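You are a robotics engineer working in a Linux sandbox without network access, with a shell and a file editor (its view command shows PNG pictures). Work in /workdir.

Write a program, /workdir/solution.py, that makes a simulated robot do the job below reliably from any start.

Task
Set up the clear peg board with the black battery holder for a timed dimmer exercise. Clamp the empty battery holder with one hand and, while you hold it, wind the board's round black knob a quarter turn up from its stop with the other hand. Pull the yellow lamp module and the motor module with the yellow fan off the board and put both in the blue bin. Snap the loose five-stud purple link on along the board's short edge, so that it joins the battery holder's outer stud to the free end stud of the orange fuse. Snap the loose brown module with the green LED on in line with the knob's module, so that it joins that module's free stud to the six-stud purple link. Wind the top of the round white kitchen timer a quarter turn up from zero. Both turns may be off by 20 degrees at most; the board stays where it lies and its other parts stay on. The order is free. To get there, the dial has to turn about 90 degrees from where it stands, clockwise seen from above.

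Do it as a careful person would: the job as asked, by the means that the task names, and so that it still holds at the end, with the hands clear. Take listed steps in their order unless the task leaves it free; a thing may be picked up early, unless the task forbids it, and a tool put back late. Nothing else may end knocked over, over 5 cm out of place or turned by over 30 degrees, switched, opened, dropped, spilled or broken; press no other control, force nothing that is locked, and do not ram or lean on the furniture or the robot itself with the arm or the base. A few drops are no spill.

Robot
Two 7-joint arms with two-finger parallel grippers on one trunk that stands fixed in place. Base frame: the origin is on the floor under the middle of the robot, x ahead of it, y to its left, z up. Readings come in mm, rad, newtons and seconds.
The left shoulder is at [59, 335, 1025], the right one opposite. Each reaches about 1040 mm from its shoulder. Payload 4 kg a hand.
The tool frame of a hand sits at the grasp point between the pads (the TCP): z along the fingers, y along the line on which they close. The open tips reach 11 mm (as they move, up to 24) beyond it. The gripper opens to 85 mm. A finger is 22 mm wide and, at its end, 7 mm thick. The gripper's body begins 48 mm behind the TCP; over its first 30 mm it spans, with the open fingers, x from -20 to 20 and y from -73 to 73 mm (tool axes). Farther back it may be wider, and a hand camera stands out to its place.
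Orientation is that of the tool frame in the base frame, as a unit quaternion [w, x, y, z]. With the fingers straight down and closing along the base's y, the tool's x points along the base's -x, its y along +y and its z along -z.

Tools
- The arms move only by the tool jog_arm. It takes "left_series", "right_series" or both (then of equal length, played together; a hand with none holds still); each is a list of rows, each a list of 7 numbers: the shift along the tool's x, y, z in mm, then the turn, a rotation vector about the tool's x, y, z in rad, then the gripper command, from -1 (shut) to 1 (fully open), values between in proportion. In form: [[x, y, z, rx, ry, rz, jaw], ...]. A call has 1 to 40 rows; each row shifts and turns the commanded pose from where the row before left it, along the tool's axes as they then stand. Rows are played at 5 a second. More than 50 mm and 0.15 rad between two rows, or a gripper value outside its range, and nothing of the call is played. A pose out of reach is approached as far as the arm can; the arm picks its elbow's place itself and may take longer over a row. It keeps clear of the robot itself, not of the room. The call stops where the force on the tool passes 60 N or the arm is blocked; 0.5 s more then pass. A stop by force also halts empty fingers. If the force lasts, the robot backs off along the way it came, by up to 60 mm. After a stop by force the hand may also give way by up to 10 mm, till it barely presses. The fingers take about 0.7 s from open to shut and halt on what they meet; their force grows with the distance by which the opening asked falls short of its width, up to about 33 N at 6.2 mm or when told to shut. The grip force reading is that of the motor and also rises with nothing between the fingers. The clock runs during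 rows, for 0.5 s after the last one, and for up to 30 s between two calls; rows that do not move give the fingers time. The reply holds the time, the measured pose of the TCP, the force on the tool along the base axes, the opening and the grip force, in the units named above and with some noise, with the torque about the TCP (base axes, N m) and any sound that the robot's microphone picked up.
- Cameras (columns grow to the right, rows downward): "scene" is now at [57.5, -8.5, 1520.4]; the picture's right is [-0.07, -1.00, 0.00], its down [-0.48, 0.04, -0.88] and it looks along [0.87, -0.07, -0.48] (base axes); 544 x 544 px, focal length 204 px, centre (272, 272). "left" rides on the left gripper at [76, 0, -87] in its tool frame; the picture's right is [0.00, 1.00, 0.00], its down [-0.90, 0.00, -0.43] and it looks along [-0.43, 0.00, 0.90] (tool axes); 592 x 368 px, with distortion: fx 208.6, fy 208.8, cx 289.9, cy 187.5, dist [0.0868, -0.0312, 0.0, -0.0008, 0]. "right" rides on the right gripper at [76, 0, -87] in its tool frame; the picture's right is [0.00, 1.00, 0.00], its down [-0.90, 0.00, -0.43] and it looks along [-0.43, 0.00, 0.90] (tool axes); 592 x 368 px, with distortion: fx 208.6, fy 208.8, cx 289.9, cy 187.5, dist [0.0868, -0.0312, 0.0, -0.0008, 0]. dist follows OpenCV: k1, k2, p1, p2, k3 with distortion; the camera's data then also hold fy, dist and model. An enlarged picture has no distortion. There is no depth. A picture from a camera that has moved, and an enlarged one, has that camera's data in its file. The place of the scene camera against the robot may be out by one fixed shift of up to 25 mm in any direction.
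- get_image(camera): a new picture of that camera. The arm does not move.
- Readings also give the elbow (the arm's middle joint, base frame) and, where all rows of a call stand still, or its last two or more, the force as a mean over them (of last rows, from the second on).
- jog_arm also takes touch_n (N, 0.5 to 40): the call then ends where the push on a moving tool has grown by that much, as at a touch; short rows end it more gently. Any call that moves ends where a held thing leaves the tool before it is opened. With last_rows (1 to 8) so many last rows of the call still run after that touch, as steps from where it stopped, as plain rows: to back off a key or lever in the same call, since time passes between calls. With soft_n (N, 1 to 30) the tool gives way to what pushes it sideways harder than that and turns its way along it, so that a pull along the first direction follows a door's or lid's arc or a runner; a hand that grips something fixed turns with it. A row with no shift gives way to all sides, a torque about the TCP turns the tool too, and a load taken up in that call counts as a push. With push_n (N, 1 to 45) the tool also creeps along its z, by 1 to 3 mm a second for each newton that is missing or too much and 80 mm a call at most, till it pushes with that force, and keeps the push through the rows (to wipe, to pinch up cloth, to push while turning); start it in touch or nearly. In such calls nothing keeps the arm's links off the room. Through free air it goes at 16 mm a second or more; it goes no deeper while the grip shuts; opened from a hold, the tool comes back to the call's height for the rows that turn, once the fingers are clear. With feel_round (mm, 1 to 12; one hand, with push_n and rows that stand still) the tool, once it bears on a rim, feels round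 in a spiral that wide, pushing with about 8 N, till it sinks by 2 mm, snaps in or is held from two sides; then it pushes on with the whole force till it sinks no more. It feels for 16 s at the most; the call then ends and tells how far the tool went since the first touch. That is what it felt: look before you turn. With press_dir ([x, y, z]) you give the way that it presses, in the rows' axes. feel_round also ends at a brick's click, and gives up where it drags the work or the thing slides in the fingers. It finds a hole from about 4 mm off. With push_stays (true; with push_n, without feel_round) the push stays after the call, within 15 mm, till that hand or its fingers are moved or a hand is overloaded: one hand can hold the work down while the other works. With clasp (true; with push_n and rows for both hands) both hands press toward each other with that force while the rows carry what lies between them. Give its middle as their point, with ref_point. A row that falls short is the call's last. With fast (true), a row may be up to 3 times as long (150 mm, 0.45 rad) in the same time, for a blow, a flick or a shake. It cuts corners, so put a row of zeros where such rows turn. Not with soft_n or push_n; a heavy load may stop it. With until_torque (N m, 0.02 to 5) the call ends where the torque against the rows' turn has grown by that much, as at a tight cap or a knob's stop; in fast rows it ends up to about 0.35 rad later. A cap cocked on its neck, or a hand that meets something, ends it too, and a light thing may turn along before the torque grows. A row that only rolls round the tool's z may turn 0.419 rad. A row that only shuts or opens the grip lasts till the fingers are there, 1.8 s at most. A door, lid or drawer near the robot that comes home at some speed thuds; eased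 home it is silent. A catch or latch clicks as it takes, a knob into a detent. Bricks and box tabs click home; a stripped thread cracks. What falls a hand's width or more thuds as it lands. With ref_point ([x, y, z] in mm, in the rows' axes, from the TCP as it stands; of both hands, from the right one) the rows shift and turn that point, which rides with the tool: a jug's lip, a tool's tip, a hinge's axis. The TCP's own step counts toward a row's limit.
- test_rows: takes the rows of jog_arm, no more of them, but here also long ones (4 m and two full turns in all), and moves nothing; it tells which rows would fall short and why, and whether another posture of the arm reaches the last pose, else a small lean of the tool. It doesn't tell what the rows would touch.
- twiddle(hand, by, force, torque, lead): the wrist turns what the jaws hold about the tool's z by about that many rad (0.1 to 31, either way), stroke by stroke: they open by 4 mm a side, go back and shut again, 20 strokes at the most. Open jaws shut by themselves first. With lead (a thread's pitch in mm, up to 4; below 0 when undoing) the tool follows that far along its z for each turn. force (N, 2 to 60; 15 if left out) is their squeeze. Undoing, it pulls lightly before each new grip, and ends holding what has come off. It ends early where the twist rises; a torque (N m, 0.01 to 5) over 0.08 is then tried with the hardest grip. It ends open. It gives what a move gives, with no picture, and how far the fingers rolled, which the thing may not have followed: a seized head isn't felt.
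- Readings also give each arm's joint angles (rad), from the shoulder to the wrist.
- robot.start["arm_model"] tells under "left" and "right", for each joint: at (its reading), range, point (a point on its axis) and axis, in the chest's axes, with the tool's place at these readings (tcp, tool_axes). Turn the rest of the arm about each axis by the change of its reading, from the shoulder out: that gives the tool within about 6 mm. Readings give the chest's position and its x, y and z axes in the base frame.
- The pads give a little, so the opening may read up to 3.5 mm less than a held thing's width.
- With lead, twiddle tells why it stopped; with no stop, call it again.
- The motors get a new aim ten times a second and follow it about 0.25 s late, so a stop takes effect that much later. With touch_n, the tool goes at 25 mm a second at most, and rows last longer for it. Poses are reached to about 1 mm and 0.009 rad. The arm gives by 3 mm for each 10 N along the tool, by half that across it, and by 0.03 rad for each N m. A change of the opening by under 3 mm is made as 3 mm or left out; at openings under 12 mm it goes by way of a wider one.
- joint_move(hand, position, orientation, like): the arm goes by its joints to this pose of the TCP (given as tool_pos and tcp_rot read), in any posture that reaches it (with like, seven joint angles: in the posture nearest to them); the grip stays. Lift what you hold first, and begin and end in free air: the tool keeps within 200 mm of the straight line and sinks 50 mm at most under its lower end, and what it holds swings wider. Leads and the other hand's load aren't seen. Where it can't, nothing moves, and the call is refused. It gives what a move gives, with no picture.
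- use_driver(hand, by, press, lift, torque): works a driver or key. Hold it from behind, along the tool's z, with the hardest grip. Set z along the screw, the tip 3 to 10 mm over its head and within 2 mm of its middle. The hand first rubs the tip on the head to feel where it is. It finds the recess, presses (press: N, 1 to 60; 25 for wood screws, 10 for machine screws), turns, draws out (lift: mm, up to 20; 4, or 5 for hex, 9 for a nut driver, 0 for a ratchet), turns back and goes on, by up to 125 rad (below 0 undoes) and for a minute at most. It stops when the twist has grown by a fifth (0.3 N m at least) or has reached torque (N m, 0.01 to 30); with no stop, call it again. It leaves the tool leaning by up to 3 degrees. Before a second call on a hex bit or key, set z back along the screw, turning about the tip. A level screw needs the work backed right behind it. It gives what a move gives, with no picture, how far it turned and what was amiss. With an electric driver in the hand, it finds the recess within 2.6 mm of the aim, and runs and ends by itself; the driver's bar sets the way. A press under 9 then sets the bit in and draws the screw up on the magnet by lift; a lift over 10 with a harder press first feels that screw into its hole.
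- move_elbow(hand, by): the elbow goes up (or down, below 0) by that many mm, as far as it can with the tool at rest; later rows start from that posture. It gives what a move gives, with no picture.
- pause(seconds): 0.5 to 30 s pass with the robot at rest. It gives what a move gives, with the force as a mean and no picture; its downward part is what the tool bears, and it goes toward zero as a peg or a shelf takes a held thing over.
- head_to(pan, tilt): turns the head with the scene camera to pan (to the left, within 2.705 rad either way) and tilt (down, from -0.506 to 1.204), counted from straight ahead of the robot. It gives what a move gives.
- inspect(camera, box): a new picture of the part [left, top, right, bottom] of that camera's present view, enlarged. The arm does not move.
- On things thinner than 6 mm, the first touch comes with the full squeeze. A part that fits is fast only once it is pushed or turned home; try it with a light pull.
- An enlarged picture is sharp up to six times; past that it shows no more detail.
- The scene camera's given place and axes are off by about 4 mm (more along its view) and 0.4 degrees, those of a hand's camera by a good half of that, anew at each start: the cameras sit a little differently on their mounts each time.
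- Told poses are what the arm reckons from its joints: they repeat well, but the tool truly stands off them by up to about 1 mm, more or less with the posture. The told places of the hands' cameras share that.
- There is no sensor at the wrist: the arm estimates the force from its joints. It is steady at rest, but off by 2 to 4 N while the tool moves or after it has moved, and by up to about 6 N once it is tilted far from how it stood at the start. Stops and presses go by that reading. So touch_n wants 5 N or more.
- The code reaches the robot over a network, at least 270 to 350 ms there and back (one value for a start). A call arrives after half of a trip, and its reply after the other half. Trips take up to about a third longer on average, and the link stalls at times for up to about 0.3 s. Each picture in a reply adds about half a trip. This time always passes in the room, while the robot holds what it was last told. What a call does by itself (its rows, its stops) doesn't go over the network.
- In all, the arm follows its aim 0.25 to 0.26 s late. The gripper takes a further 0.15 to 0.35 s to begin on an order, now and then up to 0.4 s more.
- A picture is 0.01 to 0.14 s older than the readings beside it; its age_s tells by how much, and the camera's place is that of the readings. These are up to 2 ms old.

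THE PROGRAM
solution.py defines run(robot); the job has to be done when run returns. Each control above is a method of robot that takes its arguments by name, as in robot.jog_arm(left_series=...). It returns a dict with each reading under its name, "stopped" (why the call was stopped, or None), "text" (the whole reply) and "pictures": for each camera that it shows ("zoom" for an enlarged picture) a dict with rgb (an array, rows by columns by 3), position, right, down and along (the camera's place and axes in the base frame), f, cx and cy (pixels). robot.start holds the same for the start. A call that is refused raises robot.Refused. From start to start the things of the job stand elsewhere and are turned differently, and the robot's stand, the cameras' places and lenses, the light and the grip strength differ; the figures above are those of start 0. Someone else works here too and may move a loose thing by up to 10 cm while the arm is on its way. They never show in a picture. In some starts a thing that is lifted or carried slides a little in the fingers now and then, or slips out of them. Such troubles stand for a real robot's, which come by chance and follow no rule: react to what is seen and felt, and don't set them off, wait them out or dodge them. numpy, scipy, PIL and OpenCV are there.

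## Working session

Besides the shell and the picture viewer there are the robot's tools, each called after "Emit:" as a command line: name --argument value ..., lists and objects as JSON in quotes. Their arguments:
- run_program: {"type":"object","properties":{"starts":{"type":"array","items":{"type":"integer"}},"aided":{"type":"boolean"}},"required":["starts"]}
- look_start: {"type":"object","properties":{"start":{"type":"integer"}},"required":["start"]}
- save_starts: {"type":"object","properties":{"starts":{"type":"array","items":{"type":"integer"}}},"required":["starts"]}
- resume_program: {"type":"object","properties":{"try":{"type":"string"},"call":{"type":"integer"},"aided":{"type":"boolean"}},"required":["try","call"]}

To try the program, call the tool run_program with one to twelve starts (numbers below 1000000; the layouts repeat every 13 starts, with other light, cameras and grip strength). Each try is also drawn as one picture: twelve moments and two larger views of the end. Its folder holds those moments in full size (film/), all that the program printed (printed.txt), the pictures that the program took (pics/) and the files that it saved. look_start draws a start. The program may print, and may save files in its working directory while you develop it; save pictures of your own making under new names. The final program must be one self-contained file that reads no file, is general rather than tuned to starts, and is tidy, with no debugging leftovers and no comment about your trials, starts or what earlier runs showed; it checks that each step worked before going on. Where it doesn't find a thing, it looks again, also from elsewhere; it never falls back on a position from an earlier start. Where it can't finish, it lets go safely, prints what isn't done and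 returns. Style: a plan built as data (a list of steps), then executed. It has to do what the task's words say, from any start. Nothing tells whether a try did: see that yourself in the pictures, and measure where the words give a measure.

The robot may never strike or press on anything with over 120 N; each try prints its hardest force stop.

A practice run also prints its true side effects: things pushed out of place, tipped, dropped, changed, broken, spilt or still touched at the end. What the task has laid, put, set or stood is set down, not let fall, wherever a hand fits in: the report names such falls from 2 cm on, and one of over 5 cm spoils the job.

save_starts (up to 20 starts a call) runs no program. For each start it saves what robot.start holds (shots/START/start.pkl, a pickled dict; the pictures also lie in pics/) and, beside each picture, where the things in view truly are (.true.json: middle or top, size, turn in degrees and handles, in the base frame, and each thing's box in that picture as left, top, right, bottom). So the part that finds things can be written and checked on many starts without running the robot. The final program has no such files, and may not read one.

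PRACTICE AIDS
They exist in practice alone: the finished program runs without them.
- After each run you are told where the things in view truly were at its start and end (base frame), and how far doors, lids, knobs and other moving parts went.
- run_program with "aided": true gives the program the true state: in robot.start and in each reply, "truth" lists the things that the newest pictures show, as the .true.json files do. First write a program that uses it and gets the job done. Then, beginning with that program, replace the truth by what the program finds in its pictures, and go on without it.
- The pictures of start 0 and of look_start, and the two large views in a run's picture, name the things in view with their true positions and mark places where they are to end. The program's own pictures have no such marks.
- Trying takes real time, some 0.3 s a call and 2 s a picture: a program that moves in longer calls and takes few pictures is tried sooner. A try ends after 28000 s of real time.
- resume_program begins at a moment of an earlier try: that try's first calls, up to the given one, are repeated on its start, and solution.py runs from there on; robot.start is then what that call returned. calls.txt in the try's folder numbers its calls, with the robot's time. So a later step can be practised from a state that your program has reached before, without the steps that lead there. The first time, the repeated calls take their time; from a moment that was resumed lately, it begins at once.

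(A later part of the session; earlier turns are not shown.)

Emit:
run_program --starts '[58,101,237,1004,3571,7783,20011,64422,130007,500321]'

```text
start 58: the program ran to its end; ended at 448 s after 188 calls; force stops 0; side effects: none; picture: runs/052_start58/film.png
truly, at the start (base frame, mm): battery holder middle [706.0, 118.0, 915.0], turned -90.0 degrees; dimmer knob middle [601.0, -22.0, 924.0], turned to 0.0 degrees (shut 0.0, open 270.0); lamp module middle [657.0, 34.0, 928.0], turned -90.0 degrees; spares bin middle [894.0, -32.0, 962.0], turned -169.0 degrees; fan motor middle [657.0, -78.0, 929.0], turned -90.0 degrees; practice board middle [657.0, 20.0, 904.0], turned -90.0 degrees; dial middle [851.0, -308.0, 948.0], turned to 0.0 degrees (shut 0.0, open 355.0); medium link middle [573.0, -50.0, 917.0], turned -90.0 degrees; green led module middle [557.0, -200.0, 906.0], turned 0.0 degrees; push key module middle [601.0, -78.0, 911.0], turned -90.0 degrees; medium link middle [573.0, 62.0, 917.0], turned -90.0 degrees; fuse module middle [573.0, 118.0, 910.0], turned -90.0 degrees; fan middle [657.0, -78.0, 950.0], turned to -0.0 degrees (shut 0.0, open 360.0); dimmer module middle [601.0, -22.0, 911.0], turned -90.0 degrees; lamp switch module middle [601.0, 34.0, 910.0], turned -90.0 degrees; battery middle [613.0, -328.0, 911.0], turned 0.0 degrees
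truly, at the end (base frame, mm): battery holder middle [704.0, 116.0, 915.0], turned -90.0 degrees; dimmer knob middle [600.0, -24.0, 924.0], turned to 86.4 degrees (shut 0.0, open 270.0); lamp module middle [926.0, 24.0, 920.0], turned 44.0 degrees; spares bin middle [894.0, -32.0, 962.0], turned -169.0 degrees; practice board middle [656.0, 18.0, 904.0], turned -90.0 degrees; dial middle [852.0, -306.0, 948.0], turned to 91.3 degrees (shut 0.0, open 355.0); magnifying glass middle [498.0, 630.0, 909.0], turned -80.0 degrees; battery middle [607.0, -442.0, 911.0], turned -4.0 degrees; microfibre cloth middle [554.0, -666.0, 903.0], its own corners [[383.0, -502.0, 903.0], [392.0, -826.0, 904.0], [715.0, -823.0, 903.0], [706.0, -500.0, 905.0]], 100% lying open; battery middle [623.0, -404.0, 911.0], turned 2.0 degrees; battery tray middle [615.0, -385.0, 910.0], turned 0.0 degrees; battery middle [622.0, -366.0, 911.0], turned 2.0 degrees; battery middle [613.0, -328.0, 911.0], turned 0.0 degrees
truly, parts that move: dimmer knob turns from 0 (shut) to 270 (open) degrees: 0 at the start, 0 to 86.4 on the way, 86.4 at the end; dial turns from 0 (shut) to 355 (open) degrees: 0 at the start, 0 to 92.6 on the way, 91.3 at the end; fan turns from 0 (shut) to 360 (open) degrees: -0 at the start, -0 to 31.4 on the way, 31.4 at the end; lamp switch slides from 0 (shut) to 6 (open) mm: 0 at the start, 0 to 0 on the way, 0 at the end; fan key slides from 0 (shut) to 3 (open) mm: -0 at the start, -0 to -0 on the way, -0 at the end; front bay spring slides from 0 (shut) to 3 (open) mm: -0 at the start, -0 to -0 on the way, -0 at the end; back bay spring slides from 0 (shut) to 3 (open) mm: -0 at the start, -0 to -0 on the way, -0 at the end; left side bench drawer slides from 0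 (shut) to 415 (open) mm: 0 at the start, 0 to 0 on the way, 0 at the end
448 All steps are done.
sounds P@125 P@189 S@314 S@368

start 101: the program ran to its end; ended at 463 s after 200 calls; force stops 0; side effects: none; picture: runs/052_start101/film.png
truly, at the start (base frame, mm): battery holder middle [564.0, 70.0, 915.0], turned 159.0 degrees; dimmer knob middle [471.0, 218.0, 924.0], turned to 0.0 degrees (shut 0.0, open 270.0); lamp module middle [503.0, 146.0, 928.0], turned 159.0 degrees; spares bin middle [797.0, 186.0, 962.0], turned -4.0 degrees; fan motor middle [399.0, 187.0, 929.0], turned 159.0 degrees; practice board middle [490.0, 151.0, 904.0], turned 159.0 degrees; dial middle [815.0, 4.0, 948.0], turned to 0.0 degrees (shut 0.0, open 355.0); fan middle [399.0, 187.0, 950.0], turned to -0.0 degrees (shut 0.0, open 360.0); green led module middle [470.0, -57.0, 906.0], turned 0.0 degrees; fan key middle [419.0, 239.0, 920.0], slid to -0.0 (shut 0.0, open 3.0); battery middle [526.0, -185.0, 911.0], turned 0.0 degrees; push key module middle [419.0, 239.0, 911.0], turned 159.0 degrees; six-stud link middle [454.0, 135.0, 910.0], turned 159.0 degrees; medium link middle [455.0, 255.0, 917.0], turned 159.0 degrees; battery middle [535.0, -223.0, 911.0], turned 2.0 degrees; dimmer module middle [471.0, 218.0, 911.0], turned 159.0 degrees
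truly, at the end (base frame, mm): battery holder middle [565.0, 71.0, 915.0], turned 159.0 degrees; dimmer knob middle [473.0, 220.0, 924.0], turned to 91.6 degrees (shut 0.0, open 270.0); lamp module middle [816.0, 175.0, 920.0], turned -96.0 degrees; spares bin middle [797.0, 186.0, 962.0], turned -4.0 degrees; fan motor middle [798.0, 127.0, 921.0], turned -104.0 degrees; practice board middle [492.0, 152.0, 904.0], turned 159.0 degrees; dial middle [813.0, 5.0, 948.0], turned to 89.7 degrees (shut 0.0, open 355.0); magnifying glass middle [448.0, 630.0, 909.0], turned -80.0 degrees; fan key middle [421.0, 240.0, 920.0], slid to -0.0 (shut 0.0, open 3.0); medium link middle [457.0, 256.0, 917.0], turned 159.0 degrees; push key module middle [421.0, 240.0, 911.0], turned 159.0 degrees; battery middle [520.0, -299.0, 911.0], turned -4.0 degrees; microfibre cloth middle [504.0, -666.0, 903.0], its own corners [[333.0, -502.0, 903.0], [342.0, -826.0, 904.0], [665.0, -823.0, 903.0], [656.0, -500.0, 905.0]], 100% lying open; dimmer module middle [473.0, 220.0, 911.0], turned 159.0 degrees; battery middle [536.0, -261.0, 911.0], turned 2.0 degrees; battery tray middle [528.0, -242.0, 910.0], turned 0.0 degrees
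truly, parts that move: dimmer knob turns from 0 (shut) to 270 (open) degrees: 0 at the start, 0 to 91.7 on the way, 91.6 at the end; dial turns from 0 (shut) to 355 (open) degrees: 0 at the start, 0 to 91 on the way, 89.7 at the end; fan turns from 0 (shut) to 360 (open) degrees: -0 at the start, -0 to -0 on the way, -0 at the end; fan key slides from 0 (shut) to 3 (open) mm: -0 at the start, -0 to -0 on the way, -0 at the end; lamp switch slides from 0 (shut) to 6 (open) mm: 0 at the start, 0 to 0 on the way, 0 at the end; front bay spring slides from 0 (shut) to 3 (open) mm: -0 at the start, -0 to -0 on the way, -0 at the end; back bay spring slides from 0 (shut) to 3 (open) mm: -0 at the start, -0 to -0 on the way, -0 at the end; left side bench drawer slides from 0 (shut) to 415 (open) mm: 0 at the start, 0 to 0 on the way, 0 at the end
463 All steps are done.
sounds P@119 P@163 P@231 S@266 S@319 S@371

start 237: the program ran to its end; ended at 254 s after 91 calls; force stops 0; side effects: fan motor was dropped, not set down; fan motor was let fall 14 cm into its place; picture: runs/052_start237/film.png
truly, at the start (base frame, mm): battery holder middle [430.0, -23.0, 915.0], turned 102.0 degrees; dimmer knob middle [503.0, 136.0, 924.0], turned to 0.0 degrees (shut 0.0, open 270.0); lamp module middle [460.0, 69.0, 928.0], turned 102.0 degrees; spares bin middle [860.0, -49.0, 962.0], turned -66.0 degrees; fan motor middle [436.0, 179.0, 929.0], turned 102.0 degrees; practice board middle [457.0, 83.0, 904.0], turned 102.0 degrees; dial middle [685.0, -288.0, 948.0], turned to 0.0 degrees (shut 0.0, open 355.0); fan middle [436.0, 179.0, 950.0], turned to -0.0 degrees (shut 0.0, open 360.0); six-stud link middle [424.0, 105.0, 910.0], turned 102.0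 degrees; green led module middle [504.0, -200.0, 906.0], turned 0.0 degrees; fan key middle [491.0, 191.0, 920.0], slid to -0.0 (shut 0.0, open 3.0); push key module middle [491.0, 191.0, 911.0], turned 102.0 degrees; dimmer module middle [503.0, 136.0, 911.0], turned 102.0 degrees; medium link middle [524.0, 169.0, 917.0], turned 102.0 degrees; lamp switch module middle [515.0, 81.0, 910.0], turned 102.0 degrees; medium link middle [548.0, 60.0, 917.0], turned 102.0 degrees
truly, at the end (base frame, mm): battery holder middle [431.0, -23.0, 915.0], turned 102.0 degrees; dimmer knob middle [504.0, 136.0, 924.0], turned to 0.0 degrees (shut 0.0, open 270.0); lamp module middle [864.0, -82.0, 920.0], turned -104.0 degrees; spares bin middle [860.0, -49.0, 962.0], turned -66.0 degrees; fan motor middle [502.0, 99.0, 921.0], turned -52.0 degrees; practice board middle [458.0, 83.0, 904.0], turned 102.0 degrees; dial middle [685.0, -288.0, 948.0], turned to 0.0 degrees (shut 0.0, open 355.0); magnifying glass middle [448.0, 630.0, 909.0], turned -80.0 degrees; battery middle [554.0, -442.0, 911.0], turned -4.0 degrees; battery middle [570.0, -404.0, 911.0], turned 2.0 degrees; battery tray middle [562.0, -385.0, 910.0], turned 0.0 degrees; battery middle [569.0, -366.0, 911.0], turned 2.0 degrees; microfibre cloth middle [504.0, -666.0, 903.0], its own corners [[333.0, -502.0, 903.0], [342.0, -826.0, 904.0], [665.0, -823.0, 903.0], [656.0, -500.0, 905.0]], 100% lying open; battery middle [560.0, -328.0, 911.0], turned 0.0 degrees; fan key middle [492.0, 191.0, 920.0], slid to -0.0 (shut 0.0, open 3.0); push key module middle [492.0, 191.0, 911.0], turned 102.0 degrees
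truly, parts that move: dimmer knob turns from 0 (shut) to 270 (open) degrees: 0 at the start, 0 to 0 on the way, 0 at the end; dial turns from 0 (shut) to 355 (open) degrees: 0 at the start, 0 to 0 on the way, 0 at the end; fan turns from 0 (shut) to 360 (open) degrees: -0 at the start, -0 to 106 on the way, 106 at the end; fan key slides from 0 (shut) to 3 (open) mm: -0 at the start, -0 to -0 on the way, -0 at the end; lamp switch slides from 0 (shut) to 6 (open) mm: 0 at the start, 0 to 0 on the way, 0 at the end; front bay spring slides from 0 (shut) to 3 (open) mm: -0 at the start, -0 to -0 on the way, -0 at the end; back bay spring slides from 0 (shut) to 3 (open) mm: -0 at the start, -0 to -0 on the way, -0 at the end
187 put the fan module in the blue bin: the left hand met something on its way in
236 put the fan module in the blue bin: the fan module slipped out of the fingers
^^^^^^^^^^^^^^^^^^^^^
  File "solution.py", line 800, in <genexpr>
    if not any(self.survey([thing], views) for views in self.lookouts()):
               ~~~~~~~~~~~^^^^^^^^^^^^^^^^
  File "solution.py", line 1490, in g
    r = f(*a, **k); _L('%s %s' % (name.upper(), show(r, *a))); return r
  File "solution.py", line 793, in survey
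    place = self.spot(thing, views, WORK_AREA._replace(z=self.level), WORK_HALF)
  File "solution.py", line 780, in spot
    score, place = find(views, thing.pattern, around, half, self.unlike(thing))
                   ~~~~^^^^^^^^^^^^^^^^^^^^^^^^^^^^^^^^^^^^^^^^^^^^^^^^^^^^^^^^
  File "solution.py", line 517, in find
    _, place = match(views, pattern, around, half, 3.0, np.arange(0.0, pattern.turns, 6.0), known)
                                                                       ^^^^^^^^^^^^^
AttributeError: 'NoneType' object has no attribute 'turns'

sounds P@122 P@230 thud@236

start 1004: the program ran to its end; ended at 454 s after 192 calls; force stops 0; side effects: none; picture: runs/052_start1004/film.png
truly, at the start (base frame, mm): battery holder middle [430.0, -23.0, 915.0], turned 102.0 degrees; dimmer knob middle [503.0, 136.0, 924.0], turned to 0.0 degrees (shut 0.0, open 270.0); lamp module middle [460.0, 69.0, 928.0], turned 102.0 degrees; spares bin middle [860.0, -49.0, 962.0], turned -66.0 degrees; fan motor middle [436.0, 179.0, 929.0], turned 102.0 degrees; practice board middle [457.0, 83.0, 904.0], turned 102.0 degrees; dial middle [685.0, -288.0, 948.0], turned to 0.0 degrees (shut 0.0, open 355.0); fan middle [436.0, 179.0, 950.0], turned to -0.0 degrees (shut 0.0, open 360.0); six-stud link middle [424.0, 105.0, 910.0], turned 102.0 degrees; fan key middle [491.0, 191.0, 920.0], slid to -0.0 (shut 0.0, open 3.0); push key module middle [491.0, 191.0, 911.0], turned 102.0 degrees; dimmer module middle [503.0, 136.0, 911.0], turned 102.0 degrees; medium link middle [524.0, 169.0, 917.0], turned 102.0 degrees; green led module middle [504.0, -200.0, 906.0], turned 0.0 degrees; lamp switch module middle [515.0, 81.0, 910.0],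 turned 102.0 degrees; medium link middle [548.0, 60.0, 917.0], turned 102.0 degrees
truly, at the end (base frame, mm): battery holder middle [433.0, -25.0, 915.0], turned 103.0 degrees; dimmer knob middle [505.0, 134.0, 924.0], turned to 89.9 degrees (shut 0.0, open 270.0); lamp module middle [854.0, -81.0, 920.0], turned -104.0 degrees; spares bin middle [860.0, -49.0, 962.0], turned -66.0 degrees; fan motor middle [792.0, -84.0, 932.0], turned -119.0 degrees; practice board middle [459.0, 81.0, 904.0], turned 103.0 degrees; dial middle [688.0, -290.0, 948.0], turned to 89.2 degrees (shut 0.0, open 355.0); magnifying glass middle [448.0, 630.0, 909.0], turned -80.0 degrees; battery middle [554.0, -442.0, 911.0], turned -4.0 degrees; battery middle [570.0, -404.0, 911.0], turned 2.0 degrees; battery tray middle [562.0, -385.0, 910.0], turned 0.0 degrees; battery middle [569.0, -366.0, 911.0], turned 2.0 degrees; microfibre cloth middle [504.0, -666.0, 903.0], its own corners [[333.0, -502.0, 903.0], [342.0, -826.0, 904.0], [665.0, -823.0, 903.0], [656.0, -500.0, 905.0]], 100% lying open; battery middle [560.0, -328.0, 911.0], turned 0.0 degrees; fan key middle [492.0, 189.0, 920.0], slid to -0.0 (shut 0.0, open 3.0); push key module middle [492.0, 189.0, 911.0], turned 103.0 degrees
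truly, parts that move: dimmer knob turns from 0 (shut) to 270 (open) degrees: 0 at the start, 0 to 89.9 on the way, 89.9 at the end; dial turns from 0 (shut) to 355 (open) degrees: 0 at the start, 0 to 90.3 on the way, 89.2 at the end; fan turns from 0 (shut) to 360 (open) degrees: -0 at the start, -4.9 to -0 on the way, -4.9 at the end; fan key slides from 0 (shut) to 3 (open) mm: -0 at the start, -0 to -0 on the way, -0 at the end; lamp switch slides from 0 (shut) to 6 (open) mm: 0 at the start, 0 to 0 on the way, 0 at the end; front bay spring slides from 0 (shut) to 3 (open) mm: -0 at the start, -0 to -0 on the way, -0 at the end; back bay spring slides from 0 (shut) to 3 (open) mm: -0 at the start, -0 to -0 on the way, -0 at the end; left side bench drawer slides from 0 (shut) to 415 (open) mm: 0 at the start, 0 to 0 on the way, 0 at the end
454 All steps are done.
sounds P@121 P@180 S@319 S@373

start 3571: the program ran to its end; ended at 559 s after 242 calls; force stops 0; side effects: lamp module was let fall 2 cm into its place; picture: runs/052_start3571/film.png
truly, at the start (base frame, mm): battery holder middle [580.0, 251.0, 915.0], turned -90.0 degrees; dimmer knob middle [476.0, 111.0, 924.0], turned to 0.0 degrees (shut 0.0, open 270.0); lamp module middle [532.0, 167.0, 928.0], turned -90.0 degrees; spares bin middle [829.0, -56.0, 962.0], turned 31.0 degrees; fan motor middle [533.0, 55.0, 929.0], turned -90.0 degrees; practice board middle [532.0, 153.0, 904.0], turned -90.0 degrees; dial middle [613.0, -91.0, 948.0], turned to 0.0 degrees (shut 0.0, open 355.0); medium link middle [448.0, 195.0, 917.0], turned -90.0 degrees; green led module middle [520.0, -100.0, 906.0], turned 0.0 degrees; fuse module middle [447.0, 251.0, 910.0],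 turned -90.0 degrees; medium link middle [448.0, 83.0, 917.0], turned -90.0 degrees; lamp switch module middle [476.0, 167.0, 910.0], turned -90.0 degrees; fan middle [533.0, 55.0, 950.0], turned to -0.0 degrees (shut 0.0, open 360.0); fan key middle [477.0, 55.0, 920.0], slid to -0.0 (shut 0.0, open 3.0); dimmer module middle [476.0, 111.0, 911.0], turned -90.0 degrees; push key module middle [477.0, 55.0, 911.0], turned -90.0 degrees
truly, at the end (base frame, mm): battery holder middle [582.0, 250.0, 915.0], turned -89.0 degrees; dimmer knob middle [479.0, 108.0, 924.0], turned to 91.5 degrees (shut 0.0, open 270.0); lamp module middle [852.0, -59.0, 913.0], turned -108.0 degrees; spares bin middle [829.0, -56.0, 962.0], turned 31.0 degrees; fan motor middle [860.0, -88.0, 922.0], turned 100.0 degrees; practice board middle [535.0, 151.0, 904.0], turned -89.0 degrees; dial middle [615.0, -88.0, 948.0], turned to 90.1 degrees (shut 0.0, open 355.0); magnifying glass middle [498.0, 630.0, 909.0], turned -80.0 degrees; fuse module middle [450.0, 248.0, 910.0], turned -89.0 degrees; five-stud link middle [508.0, 279.0, 917.0], turned 88.0 degrees; battery middle [570.0, -342.0, 911.0], turned -4.0 degrees; medium link middle [450.0, 192.0, 917.0], turned -89.0 degrees; microfibre cloth middle [554.0, -666.0, 903.0], its own corners [[383.0, -502.0, 903.0], [392.0, -826.0, 904.0], [715.0, -823.0, 903.0], [706.0, -500.0, 905.0]], 100% lying open; battery middle [586.0, -304.0, 911.0], turned 2.0 degrees; battery tray middle [578.0, -285.0, 910.0], turned 0.0 degrees; battery middle [585.0, -266.0, 911.0], turned 2.0 degrees
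truly, parts that move: dimmer knob turns from 0 (shut) to 270 (open) degrees: 0 at the start, 0 to 91.5 on the way, 91.5 at the end; dial turns from 0 (shut) to 355 (open) degrees: 0 at the start, 0 to 91.4 on the way, 90.1 at the end; fan turns from 0 (shut) to 360 (open) degrees: -0 at the start, -30.8 to 0.1 on the way, -30.8 at the end; fan key slides from 0 (shut) to 3 (open) mm: -0 at the start, -0 to -0 on the way, -0 at the end; lamp switch slides from 0 (shut) to 6 (open) mm: 0 at the start, 0 to 0 on the way, 0 at the end; back bay spring slides from 0 (shut) to 3 (open) mm: -0 at the start, -0 to -0 on the way, -0 at the end; front bay spring slides from 0 (shut) to 3 (open) mm: -0 at the start, -0 to -0 on the way, -0 at the end; left side bench drawer slides from 0 (shut) to 415 (open) mm: 0 at the start, 0 to 0 on the way, 0 at the end
329 snap on the five-stud link: the five-stud link did not snap
350 snap on the five-stud link: the five-stud link did not snap
371 snap on the five-stud link: the five-stud link did not snap
375 snap on the five-stud link: the five-stud link does not lie on its studs
424 snap on the LED module: the LED module does not lie on its studs
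559 Not done: snap on the five-stud link
sounds P@118 P@170 P@243 S@278 S@476

start 7783: the program ran to its end; ended at 449 s after 190 calls; force stops 0; side effects: none; picture: runs/052_start7783/film.png
truly, at the start (base frame, mm): battery holder middle [580.0, 251.0, 915.0], turned -90.0 degrees; dimmer knob middle [476.0, 111.0, 924.0], turned to 0.0 degrees (shut 0.0, open 270.0); lamp module middle [532.0, 167.0, 928.0], turned -90.0 degrees; spares bin middle [829.0, -56.0, 962.0], turned 31.0 degrees; fan motor middle [533.0, 55.0, 929.0], turned -90.0 degrees; practice board middle [532.0, 153.0, 904.0], turned -90.0 degrees; dial middle [613.0, -91.0, 948.0], turned to 0.0 degrees (shut 0.0, open 355.0); medium link middle [448.0, 195.0, 917.0], turned -90.0 degrees; fuse module middle [447.0, 251.0, 910.0], turned -90.0 degrees; medium link middle [448.0, 83.0, 917.0], turned -90.0 degrees; fan middle [533.0, 55.0, 950.0], turned to -0.0 degrees (shut 0.0, open 360.0); lamp switch module middle [476.0, 167.0, 910.0], turned -90.0 degrees; fan key middle [477.0, 55.0, 920.0], slid to -0.0 (shut 0.0, open 3.0); dimmer module middle [476.0, 111.0, 911.0], turned -90.0 degrees; green led module middle [520.0, -100.0, 906.0], turned 0.0 degrees; push key module middle [477.0, 55.0, 911.0], turned -90.0 degrees
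truly, at the end (base frame, mm): battery holder middle [582.0, 252.0, 915.0], turned -90.0 degrees; dimmer knob middle [478.0, 112.0, 924.0], turned to 90.7 degrees (shut 0.0, open 270.0); lamp module middle [842.0, -31.0, 920.0], turned 105.0 degrees; spares bin middle [829.0, -56.0, 962.0], turned 31.0 degrees; fan motor middle [849.0, -69.0, 921.0], turned 114.0 degrees; practice board middle [534.0, 154.0, 904.0], turned -90.0 degrees; dial middle [615.0, -89.0, 948.0], turned to 89.4 degrees (shut 0.0, open 355.0); magnifying glass middle [498.0, 630.0, 909.0], turned -80.0 degrees; fuse module middle [450.0, 252.0, 910.0], turned -90.0 degrees; five-stud link middle [506.0, 280.0, 917.0], turned 91.0 degrees; battery middle [570.0, -342.0, 911.0], turned -4.0 degrees; medium link middle [450.0, 196.0, 917.0], turned -90.0 degrees; microfibre cloth middle [554.0, -666.0, 903.0], its own corners [[383.0, -502.0, 903.0], [392.0, -826.0, 904.0], [715.0, -823.0, 903.0], [706.0, -500.0, 905.0]], 100% lying open; battery middle [586.0, -304.0, 911.0], turned 2.0 degrees; battery tray middle [578.0, -285.0, 910.0], turned 0.0 degrees; battery middle [585.0, -266.0, 911.0], turned 2.0 degrees
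truly, parts that move: dimmer knob turns from 0 (shut) to 270 (open) degrees: 0 at the start, 0 to 90.8 on the way, 90.7 at the end; dial turns from 0 (shut) to 355 (open) degrees: 0 at the start, 0 to 90.6 on the way, 89.4 at the end; fan turns from 0 (shut) to 360 (open) degrees: -0 at the start, -8.5 to 0.1 on the way, -8.5 at the end; fan key slides from 0 (shut) to 3 (open) mm: -0 at the start, -0 to -0 on the way, -0 at the end; lamp switch slides from 0 (shut) to 6 (open) mm: 0 at the start, 0 to 0 on the way, 0 at the end; front bay spring slides from 0 (shut) to 3 (open) mm: -0 at the start, -0 to -0 on the way, -0 at the end; back bay spring slides from 0 (shut) to 3 (open) mm: -0 at the start, -0 to -0 on the way, -0 at the end; left side bench drawer slides from 0 (shut) to 415 (open) mm: 0 at the start, 0 to 0 on the way, 0 at the end
449 All steps are done.
sounds P@120 P@169 S@318 S@370

start 20011: the program ran to its end; ended at 523 s after 226 calls; force stops 0; side effects: none; picture: runs/052_start20011/film.png
truly, at the start (base frame, mm): battery holder middle [429.0, 131.0, 915.0], turned -44.0 degrees; dimmer knob middle [459.0, -42.0, 924.0], turned to 0.0 degrees (shut 0.0, open 270.0); lamp module middle [457.0, 38.0, 928.0], turned -43.0 degrees; spares bin middle [870.0, -93.0, 962.0], turned -160.0 degrees; fan motor middle [538.0, -39.0, 929.0], turned -43.0 degrees; practice board middle [467.0, 28.0, 904.0], turned -43.0 degrees; dial middle [747.0, -395.0, 948.0], turned to 0.0 degrees (shut 0.0, open 355.0); fuse module middle [338.0, 35.0, 910.0], turned -43.0 degrees; medium link middle [379.0, -4.0, 917.0], turned -43.0 degrees; lamp switch module middle [418.0, -3.0, 910.0], turned -43.0 degrees; six-stud link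 middle [507.0, 29.0, 910.0], turned -43.0 degrees; fan middle [538.0, -39.0, 950.0], turned to -0.0 degrees (shut 0.0, open 360.0); dimmer module middle [459.0, -42.0, 911.0], turned -43.0 degrees; medium link middle [460.0, -81.0, 917.0], turned -43.0 degrees; fan key middle [500.0, -80.0, 920.0], slid to -0.0 (shut 0.0, open 3.0); push key module middle [500.0, -80.0, 911.0], turned -43.0 degrees
truly, at the end (base frame, mm): battery holder middle [432.0, 129.0, 915.0], turned -43.0 degrees; dimmer knob middle [462.0, -43.0, 924.0], turned to 81.4 degrees (shut 0.0, open 270.0); lamp module middle [888.0, -24.0, 920.0], turned 51.0 degrees; spares bin middle [870.0, -93.0, 962.0], turned -160.0 degrees; fan motor middle [894.0, -95.0, 918.0], turned 104.0 degrees; practice board middle [470.0, 27.0, 904.0], turned -43.0 degrees; dial middle [748.0, -395.0, 948.0], turned to 92.5 degrees (shut 0.0, open 355.0); magnifying glass middle [448.0, 580.0, 909.0], turned -80.0 degrees; battery middle [581.0, -492.0, 911.0], turned -4.0 degrees; battery middle [597.0, -454.0, 911.0], turned 2.0 degrees; battery tray middle [589.0, -435.0, 910.0], turned 0.0 degrees; battery middle [596.0, -416.0, 911.0], turned 2.0 degrees; battery middle [587.0, -378.0, 911.0], turned 0.0 degrees; microfibre cloth middle [504.0, -716.0, 903.0], its own corners [[333.0, -552.0, 903.0], [342.0, -876.0, 904.0], [665.0, -873.0, 903.0], [656.0, -550.0, 905.0]], 100% lying open
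truly, parts that move: dimmer knob turns from 0 (shut) to 270 (open) degrees: 0 at the start, 0 to 81.4 on the way, 81.4 at the end; dial turns from 0 (shut) to 355 (open) degrees: 0 at the start, 0 to 93.8 on the way, 92.5 at the end; fan turns from 0 (shut) to 360 (open) degrees: -0 at the start, -0.1 to 31.4 on the way, 31.4 at the end; fan key slides from 0 (shut) to 3 (open) mm: -0 at the start, -0 to -0 on the way, -0 at the end; front bay spring slides from 0 (shut) to 3 (open) mm: -0 at the start, -0 to -0 on the way, -0 at the end; lamp switch slides from 0 (shut) to 6 (open) mm: 0 at the start, 0 to 0 on the way, 0 at the end; back bay spring slides from 0 (shut) to 3 (open) mm: -0 at the start, -0 to -0 on the way, -0 at the end; left side bench drawer slides from 0 (shut) to 415 (open) mm: 0 at the start, 0 to 0 on the way, 0 at the end
523 All steps are done.
sounds P@123 P@178 P@264 S@341 S@387 S@440

start 64422: the program ran to its end; ended at 420 s after 184 calls; force stops 0; side effects: none; picture: runs/052_start64422/film.png
truly, at the start (base frame, mm): battery holder middle [555.0, 1.0, 915.0], turned 177.0 degrees; dimmer knob middle [419.0, 112.0, 924.0], turned to 0.0 degrees (shut 0.0, open 270.0); lamp module middle [473.0, 53.0, 928.0], turned 178.0 degrees; spares bin middle [781.0, -115.0, 962.0], turned 176.0 degrees; fan motor middle [361.0, 58.0, 929.0], turned 178.0 degrees; practice board middle [459.0, 54.0, 904.0], turned 178.0 degrees; dial middle [599.0, -367.0, 948.0], turned to 0.0 degrees (shut 0.0, open 355.0); fan middle [361.0, 58.0, 950.0], turned to -0.0 degrees (shut 0.0, open 360.0); fan key middle [364.0, 114.0, 920.0], slid to -0.0 (shut 0.0, open 3.0); medium link middle [393.0, 141.0, 917.0], turned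 178.0 degrees; push key module middle [364.0, 114.0, 911.0], turned 178.0 degrees; green led module middle [402.0, -150.0, 906.0], turned 0.0 degrees; dimmer module middle [419.0, 112.0, 911.0], turned 178.0 degrees; lamp switch module middle [475.0, 109.0, 910.0], turned 178.0 degrees; medium link middle [505.0, 136.0, 917.0], turned 178.0 degrees; six-stud link middle [430.0, 27.0, 910.0], turned 178.0 degrees
truly, at the end (base frame, mm): battery holder middle [557.0, 1.0, 915.0], turned 178.0 degrees; dimmer knob middle [421.0, 110.0, 924.0], turned to 94.8 degrees (shut 0.0, open 270.0); lamp module middle [798.0, -125.0, 920.0], turned 96.0 degrees; spares bin middle [781.0, -115.0, 962.0], turned 176.0 degrees; fan motor middle [797.0, -69.0, 921.0], turned -58.0 degrees; practice board middle [461.0, 52.0, 904.0], turned 178.0 degrees; dial middle [598.0, -365.0, 948.0], turned to 91.6 degrees (shut 0.0, open 355.0); battery middle [452.0, -392.0, 911.0], turned -4.0 degrees; battery middle [468.0, -354.0, 911.0], turned 2.0 degrees; battery tray middle [460.0, -335.0, 910.0], turned 0.0 degrees; battery middle [467.0, -316.0, 911.0], turned 2.0 degrees; magnifying glass middle [448.0, 680.0, 909.0], turned -80.0 degrees; battery middle [458.0, -278.0, 911.0], turned 0.0 degrees; microfibre cloth middle [504.0, -616.0, 903.0], its own corners [[333.0, -452.0, 903.0], [342.0, -776.0, 904.0], [665.0, -773.0, 903.0], [656.0, -450.0, 905.0]], 100% lying open; kitchen timer middle [598.0, -365.0, 917.0], turned -72.0 degrees; medium link middle [394.0, 138.0, 917.0], turned 178.0 degrees
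truly, parts that move: dimmer knob turns from 0 (shut) to 270 (open) degrees: 0 at the start, 0 to 94.8 on the way, 94.8 at the end; dial turns from 0 (shut) to 355 (open) degrees: 0 at the start, 0 to 92.7 on the way, 91.6 at the end; fan turns from 0 (shut) to 360 (open) degrees: -0 at the start, -0.9 to -0 on the way, -0.9 at the end; fan key slides from 0 (shut) to 3 (open) mm: -0 at the start, -0 to -0 on the way, -0 at the end; lamp switch slides from 0 (shut) to 6 (open) mm: 0 at the start, 0 to 0 on the way, 0 at the end; front bay spring slides from 0 (shut) to 3 (open) mm: -0 at the start, -0 to -0 on the way, -0 at the end; right side bench drawer slides from 0 (shut) to 415 (open) mm: 0 at the start, 0 to 0 on the way, 0 at the end; back bay spring slides from 0 (shut) to 3 (open) mm: -0 at the start, -0 to -0 on the way, -0 at the end
420 All steps are done.
sounds P@118 P@166 S@292 S@337

start 130007: the program ran to its end; ended at 432 s after 188 calls; force stops 0; side effects: none; picture: runs/052_start130007/film.png
truly, at the start (base frame, mm): battery holder middle [555.0, 1.0, 915.0], turned 177.0 degrees; dimmer knob middle [419.0, 112.0, 924.0], turned to 0.0 degrees (shut 0.0, open 270.0); lamp module middle [473.0, 53.0, 928.0], turned 178.0 degrees; spares bin middle [781.0, -115.0, 962.0], turned 176.0 degrees; fan motor middle [361.0, 58.0, 929.0], turned 178.0 degrees; practice board middle [459.0, 54.0, 904.0], turned 178.0 degrees; dial middle [599.0, -367.0, 948.0], turned to 0.0 degrees (shut 0.0, open 355.0); fan middle [361.0, 58.0, 950.0], turned to -0.0 degrees (shut 0.0, open 360.0); fan key middle [364.0, 114.0, 920.0], slid to -0.0 (shut 0.0, open 3.0); medium link middle [393.0, 141.0, 917.0], turned 178.0 degrees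; push key module middle [364.0, 114.0, 911.0], turned 178.0 degrees; dimmer module middle [419.0, 112.0, 911.0], turned 178.0 degrees; green led module middle [402.0, -150.0, 906.0], turned 0.0 degrees; lamp switch module middle [475.0, 109.0, 910.0], turned 178.0 degrees; medium link middle [505.0, 136.0, 917.0], turned 178.0 degrees; six-stud link middle [430.0, 27.0, 910.0], turned 178.0 degrees
truly, at the end (base frame, mm): battery holder middle [560.0, 1.0, 915.0], turned 178.0 degrees; dimmer knob middle [423.0, 111.0, 924.0], turned to 90.2 degrees (shut 0.0, open 270.0); lamp module middle [797.0, -127.0, 920.0], turned 100.0 degrees; spares bin middle [781.0, -115.0, 962.0], turned 176.0 degrees; fan motor middle [802.0, -70.0, 921.0], turned -62.0 degrees; practice board middle [463.0, 53.0, 904.0], turned 178.0 degrees; dial middle [601.0, -367.0, 948.0], turned to 91.3 degrees (shut 0.0, open 355.0); battery middle [452.0, -392.0, 911.0], turned -4.0 degrees; battery middle [468.0, -354.0, 911.0], turned 2.0 degrees; battery tray middle [460.0, -335.0, 910.0], turned 0.0 degrees; battery middle [467.0, -316.0, 911.0], turned 2.0 degrees; magnifying glass middle [448.0, 680.0, 909.0], turned -80.0 degrees; battery middle [458.0, -278.0, 911.0], turned 0.0 degrees; microfibre cloth middle [504.0, -616.0, 903.0], its own corners [[333.0, -452.0, 903.0], [342.0, -776.0, 904.0], [665.0, -773.0, 903.0], [656.0, -450.0, 905.0]], 100% lying open; kitchen timer middle [601.0, -367.0, 917.0], turned -71.0 degrees; medium link middle [396.0, 140.0, 917.0], turned 178.0 degrees
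truly, parts that move: dimmer knob turns from 0 (shut) to 270 (open) degrees: 0 at the start, 0 to 90.2 on the way, 90.2 at the end; dial turns from 0 (shut) to 355 (open) degrees: 0 at the start, 0 to 92.4 on the way, 91.3 at the end; fan turns from 0 (shut) to 360 (open) degrees: -0 at the start, -0.7 to -0 on the way, -0.7 at the end; fan key slides from 0 (shut) to 3 (open) mm: -0 at the start, -0 to -0 on the way, -0 at the end; lamp switch slides from 0 (shut) to 6 (open) mm: 0 at the start, 0 to 0 on the way, 0 at the end; front bay spring slides from 0 (shut) to 3 (open) mm: -0 at the start, -0 to -0 on the way, -0 at the end; right side bench drawer slides from 0 (shut) to 415 (open) mm: 0 at the start, 0 to 0 on the way, 0 at the end; back bay spring slides from 0 (shut) to 3 (open) mm: -0 at the start, -0 to -0 on the way, -0 at the end
432 All steps are done.
sounds P@121 P@165 S@302 S@347

start 500321: the program ran to its end; ended at 615 s after 271 calls; force stops 0; side effects: none; picture: runs/052_start500321/film.png
truly, at the start (base frame, mm): battery holder middle [430.0, -23.0, 915.0], turned 102.0 degrees; dimmer knob middle [503.0, 136.0, 924.0], turned to 0.0 degrees (shut 0.0, open 270.0); lamp module middle [460.0, 69.0, 928.0], turned 102.0 degrees; spares bin middle [860.0, -49.0, 962.0], turned -66.0 degrees; fan motor middle [436.0, 179.0, 929.0], turned 102.0 degrees; practice board middle [457.0, 83.0, 904.0], turned 102.0 degrees; dial middle [685.0, -288.0, 948.0], turned to 0.0 degrees (shut 0.0, open 355.0); fan middle [436.0, 179.0, 950.0], turned to -0.0 degrees (shut 0.0, open 360.0); six-stud link middle [424.0, 105.0, 910.0], turned 102.0 degrees; green led module middle [504.0, -200.0, 906.0], turned 0.0 degrees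; fan key middle [491.0, 191.0, 920.0], slid to -0.0 (shut 0.0, open 3.0); push key module middle [491.0, 191.0, 911.0], turned 102.0 degrees; dimmer module middle [503.0, 136.0, 911.0], turned 102.0 degrees; medium link middle [524.0, 169.0, 917.0], turned 102.0 degrees; fuse module middle [560.0, 5.0, 910.0], turned 102.0 degrees; lamp switch module middle [515.0, 81.0, 910.0], turned 102.0 degrees
truly, at the end (base frame, mm): battery holder middle [431.0, -22.0, 915.0], turned 102.0 degrees; dimmer knob middle [505.0, 137.0, 924.0], turned to 92.3 degrees (shut 0.0, open 270.0); lamp module middle [854.0, -80.0, 920.0], turned -105.0 degrees; spares bin middle [860.0, -49.0, 962.0], turned -66.0 degrees; fan motor middle [786.0, -75.0, 932.0], turned -25.0 degrees; practice board middle [459.0, 84.0, 904.0], turned 102.0 degrees; dial middle [686.0, -288.0, 948.0], turned to 88.1 degrees (shut 0.0, open 355.0); magnifying glass middle [448.0, 630.0, 909.0], turned -80.0 degrees; battery middle [554.0, -442.0, 911.0], turned -4.0 degrees; battery middle [570.0, -404.0, 911.0], turned 2.0 degrees; battery tray middle [562.0, -385.0, 910.0], turned 0.0 degrees; battery middle [569.0, -366.0, 911.0], turned 2.0 degrees; microfibre cloth middle [504.0, -666.0, 903.0], its own corners [[333.0, -502.0, 903.0], [342.0, -826.0, 904.0], [665.0, -823.0, 903.0], [656.0, -500.0, 905.0]], 100% lying open; battery middle [560.0, -328.0, 911.0], turned 0.0 degrees; push key module middle [493.0, 191.0, 911.0], turned 102.0 degrees
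truly, parts that move: dimmer knob turns from 0 (shut) to 270 (open) degrees: 0 at the start, 0 to 92.3 on the way, 92.3 at the end; dial turns from 0 (shut) to 355 (open) degrees: 0 at the start, 0 to 89.2 on the way, 88.1 at the end; fan turns from 0 (shut) to 360 (open) degrees: -0 at the start, -9.7 to -0 on the way, -9.7 at the end; fan key slides from 0 (shut) to 3 (open) mm: -0 at the start, -0 to -0 on the way, -0 at the end; lamp switch slides from 0 (shut) to 6 (open) mm: 0 at the start, 0 to 0 on the way, 0 at the end; front bay spring slides from 0 (shut) to 3 (open) mm: -0 at the start, -0 to -0 on the way, -0 at the end; back bay spring slides from 0 (shut) to 3 (open) mm: -0 at the start, -0 to -0 on the way, -0 at the end; left side bench drawer slides from 0 (shut) to 415 (open) mm: 0 at the start, 0 to 0 on the way, 0 at the end
251 clamp the holder and wind the knob: the knob stands at 80 degrees
615 All steps are done.
sounds P@120 P@172 P@236 S@321 S@439 S@490
```

```bash
cd /workdir/dev; ls; wc -l *.py; cat mk.sh; ls ../runs | tail -20
```

```text
a_head.py
b_arm.py
base.py
binopt.py
c_vision.py
d_bench.py
dbg_collect.py
ds.py
e_job.py
kin0.py
layouts.py
mk.sh
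mont.py
mounts.pkl
old_motion.py
p0_models.py
p1_motion.py
p2_vision.py
rect.py
vt.py
x_clamp.py
y_exp.py
y_knob.py
z_debug.py
   201 a_head.py
   212 b_arm.py
   105 base.py
    57 binopt.py
   273 c_vision.py
   269 d_bench.py
    49 dbg_collect.py
    26 ds.py
   500 e_job.py
    26 kin0.py
     4 layouts.py
    12 mont.py
   244 old_motion.py
    19 p0_models.py
   244 p1_motion.py
   224 p2_vision.py
    29 rect.py
     7 vt.py
    31 x_clamp.py
    74 y_exp.py
     1 y_knob.py
    61 z_debug.py
  2668 total
#!/bin/sh
cd /workdir/dev; cat a_head.py b_arm.py c_vision.py d_bench.py e_job.py "$@" > ../solution.py; python3 -m pyflakes ../solution.py 2>/dev/null; python3 -c "import ast;ast.parse(open('../solution.py').read())"; wc -l ../solution.py
050_start42
050_start43
050_start44
051_start45
051_start46
051_start47
051_start48
051_start49
051_start50
051_start51
052_start1004
052_start101
052_start130007
052_start20011
052_start237
052_start3571
052_start500321
052_start58
052_start64422
052_start7783
```

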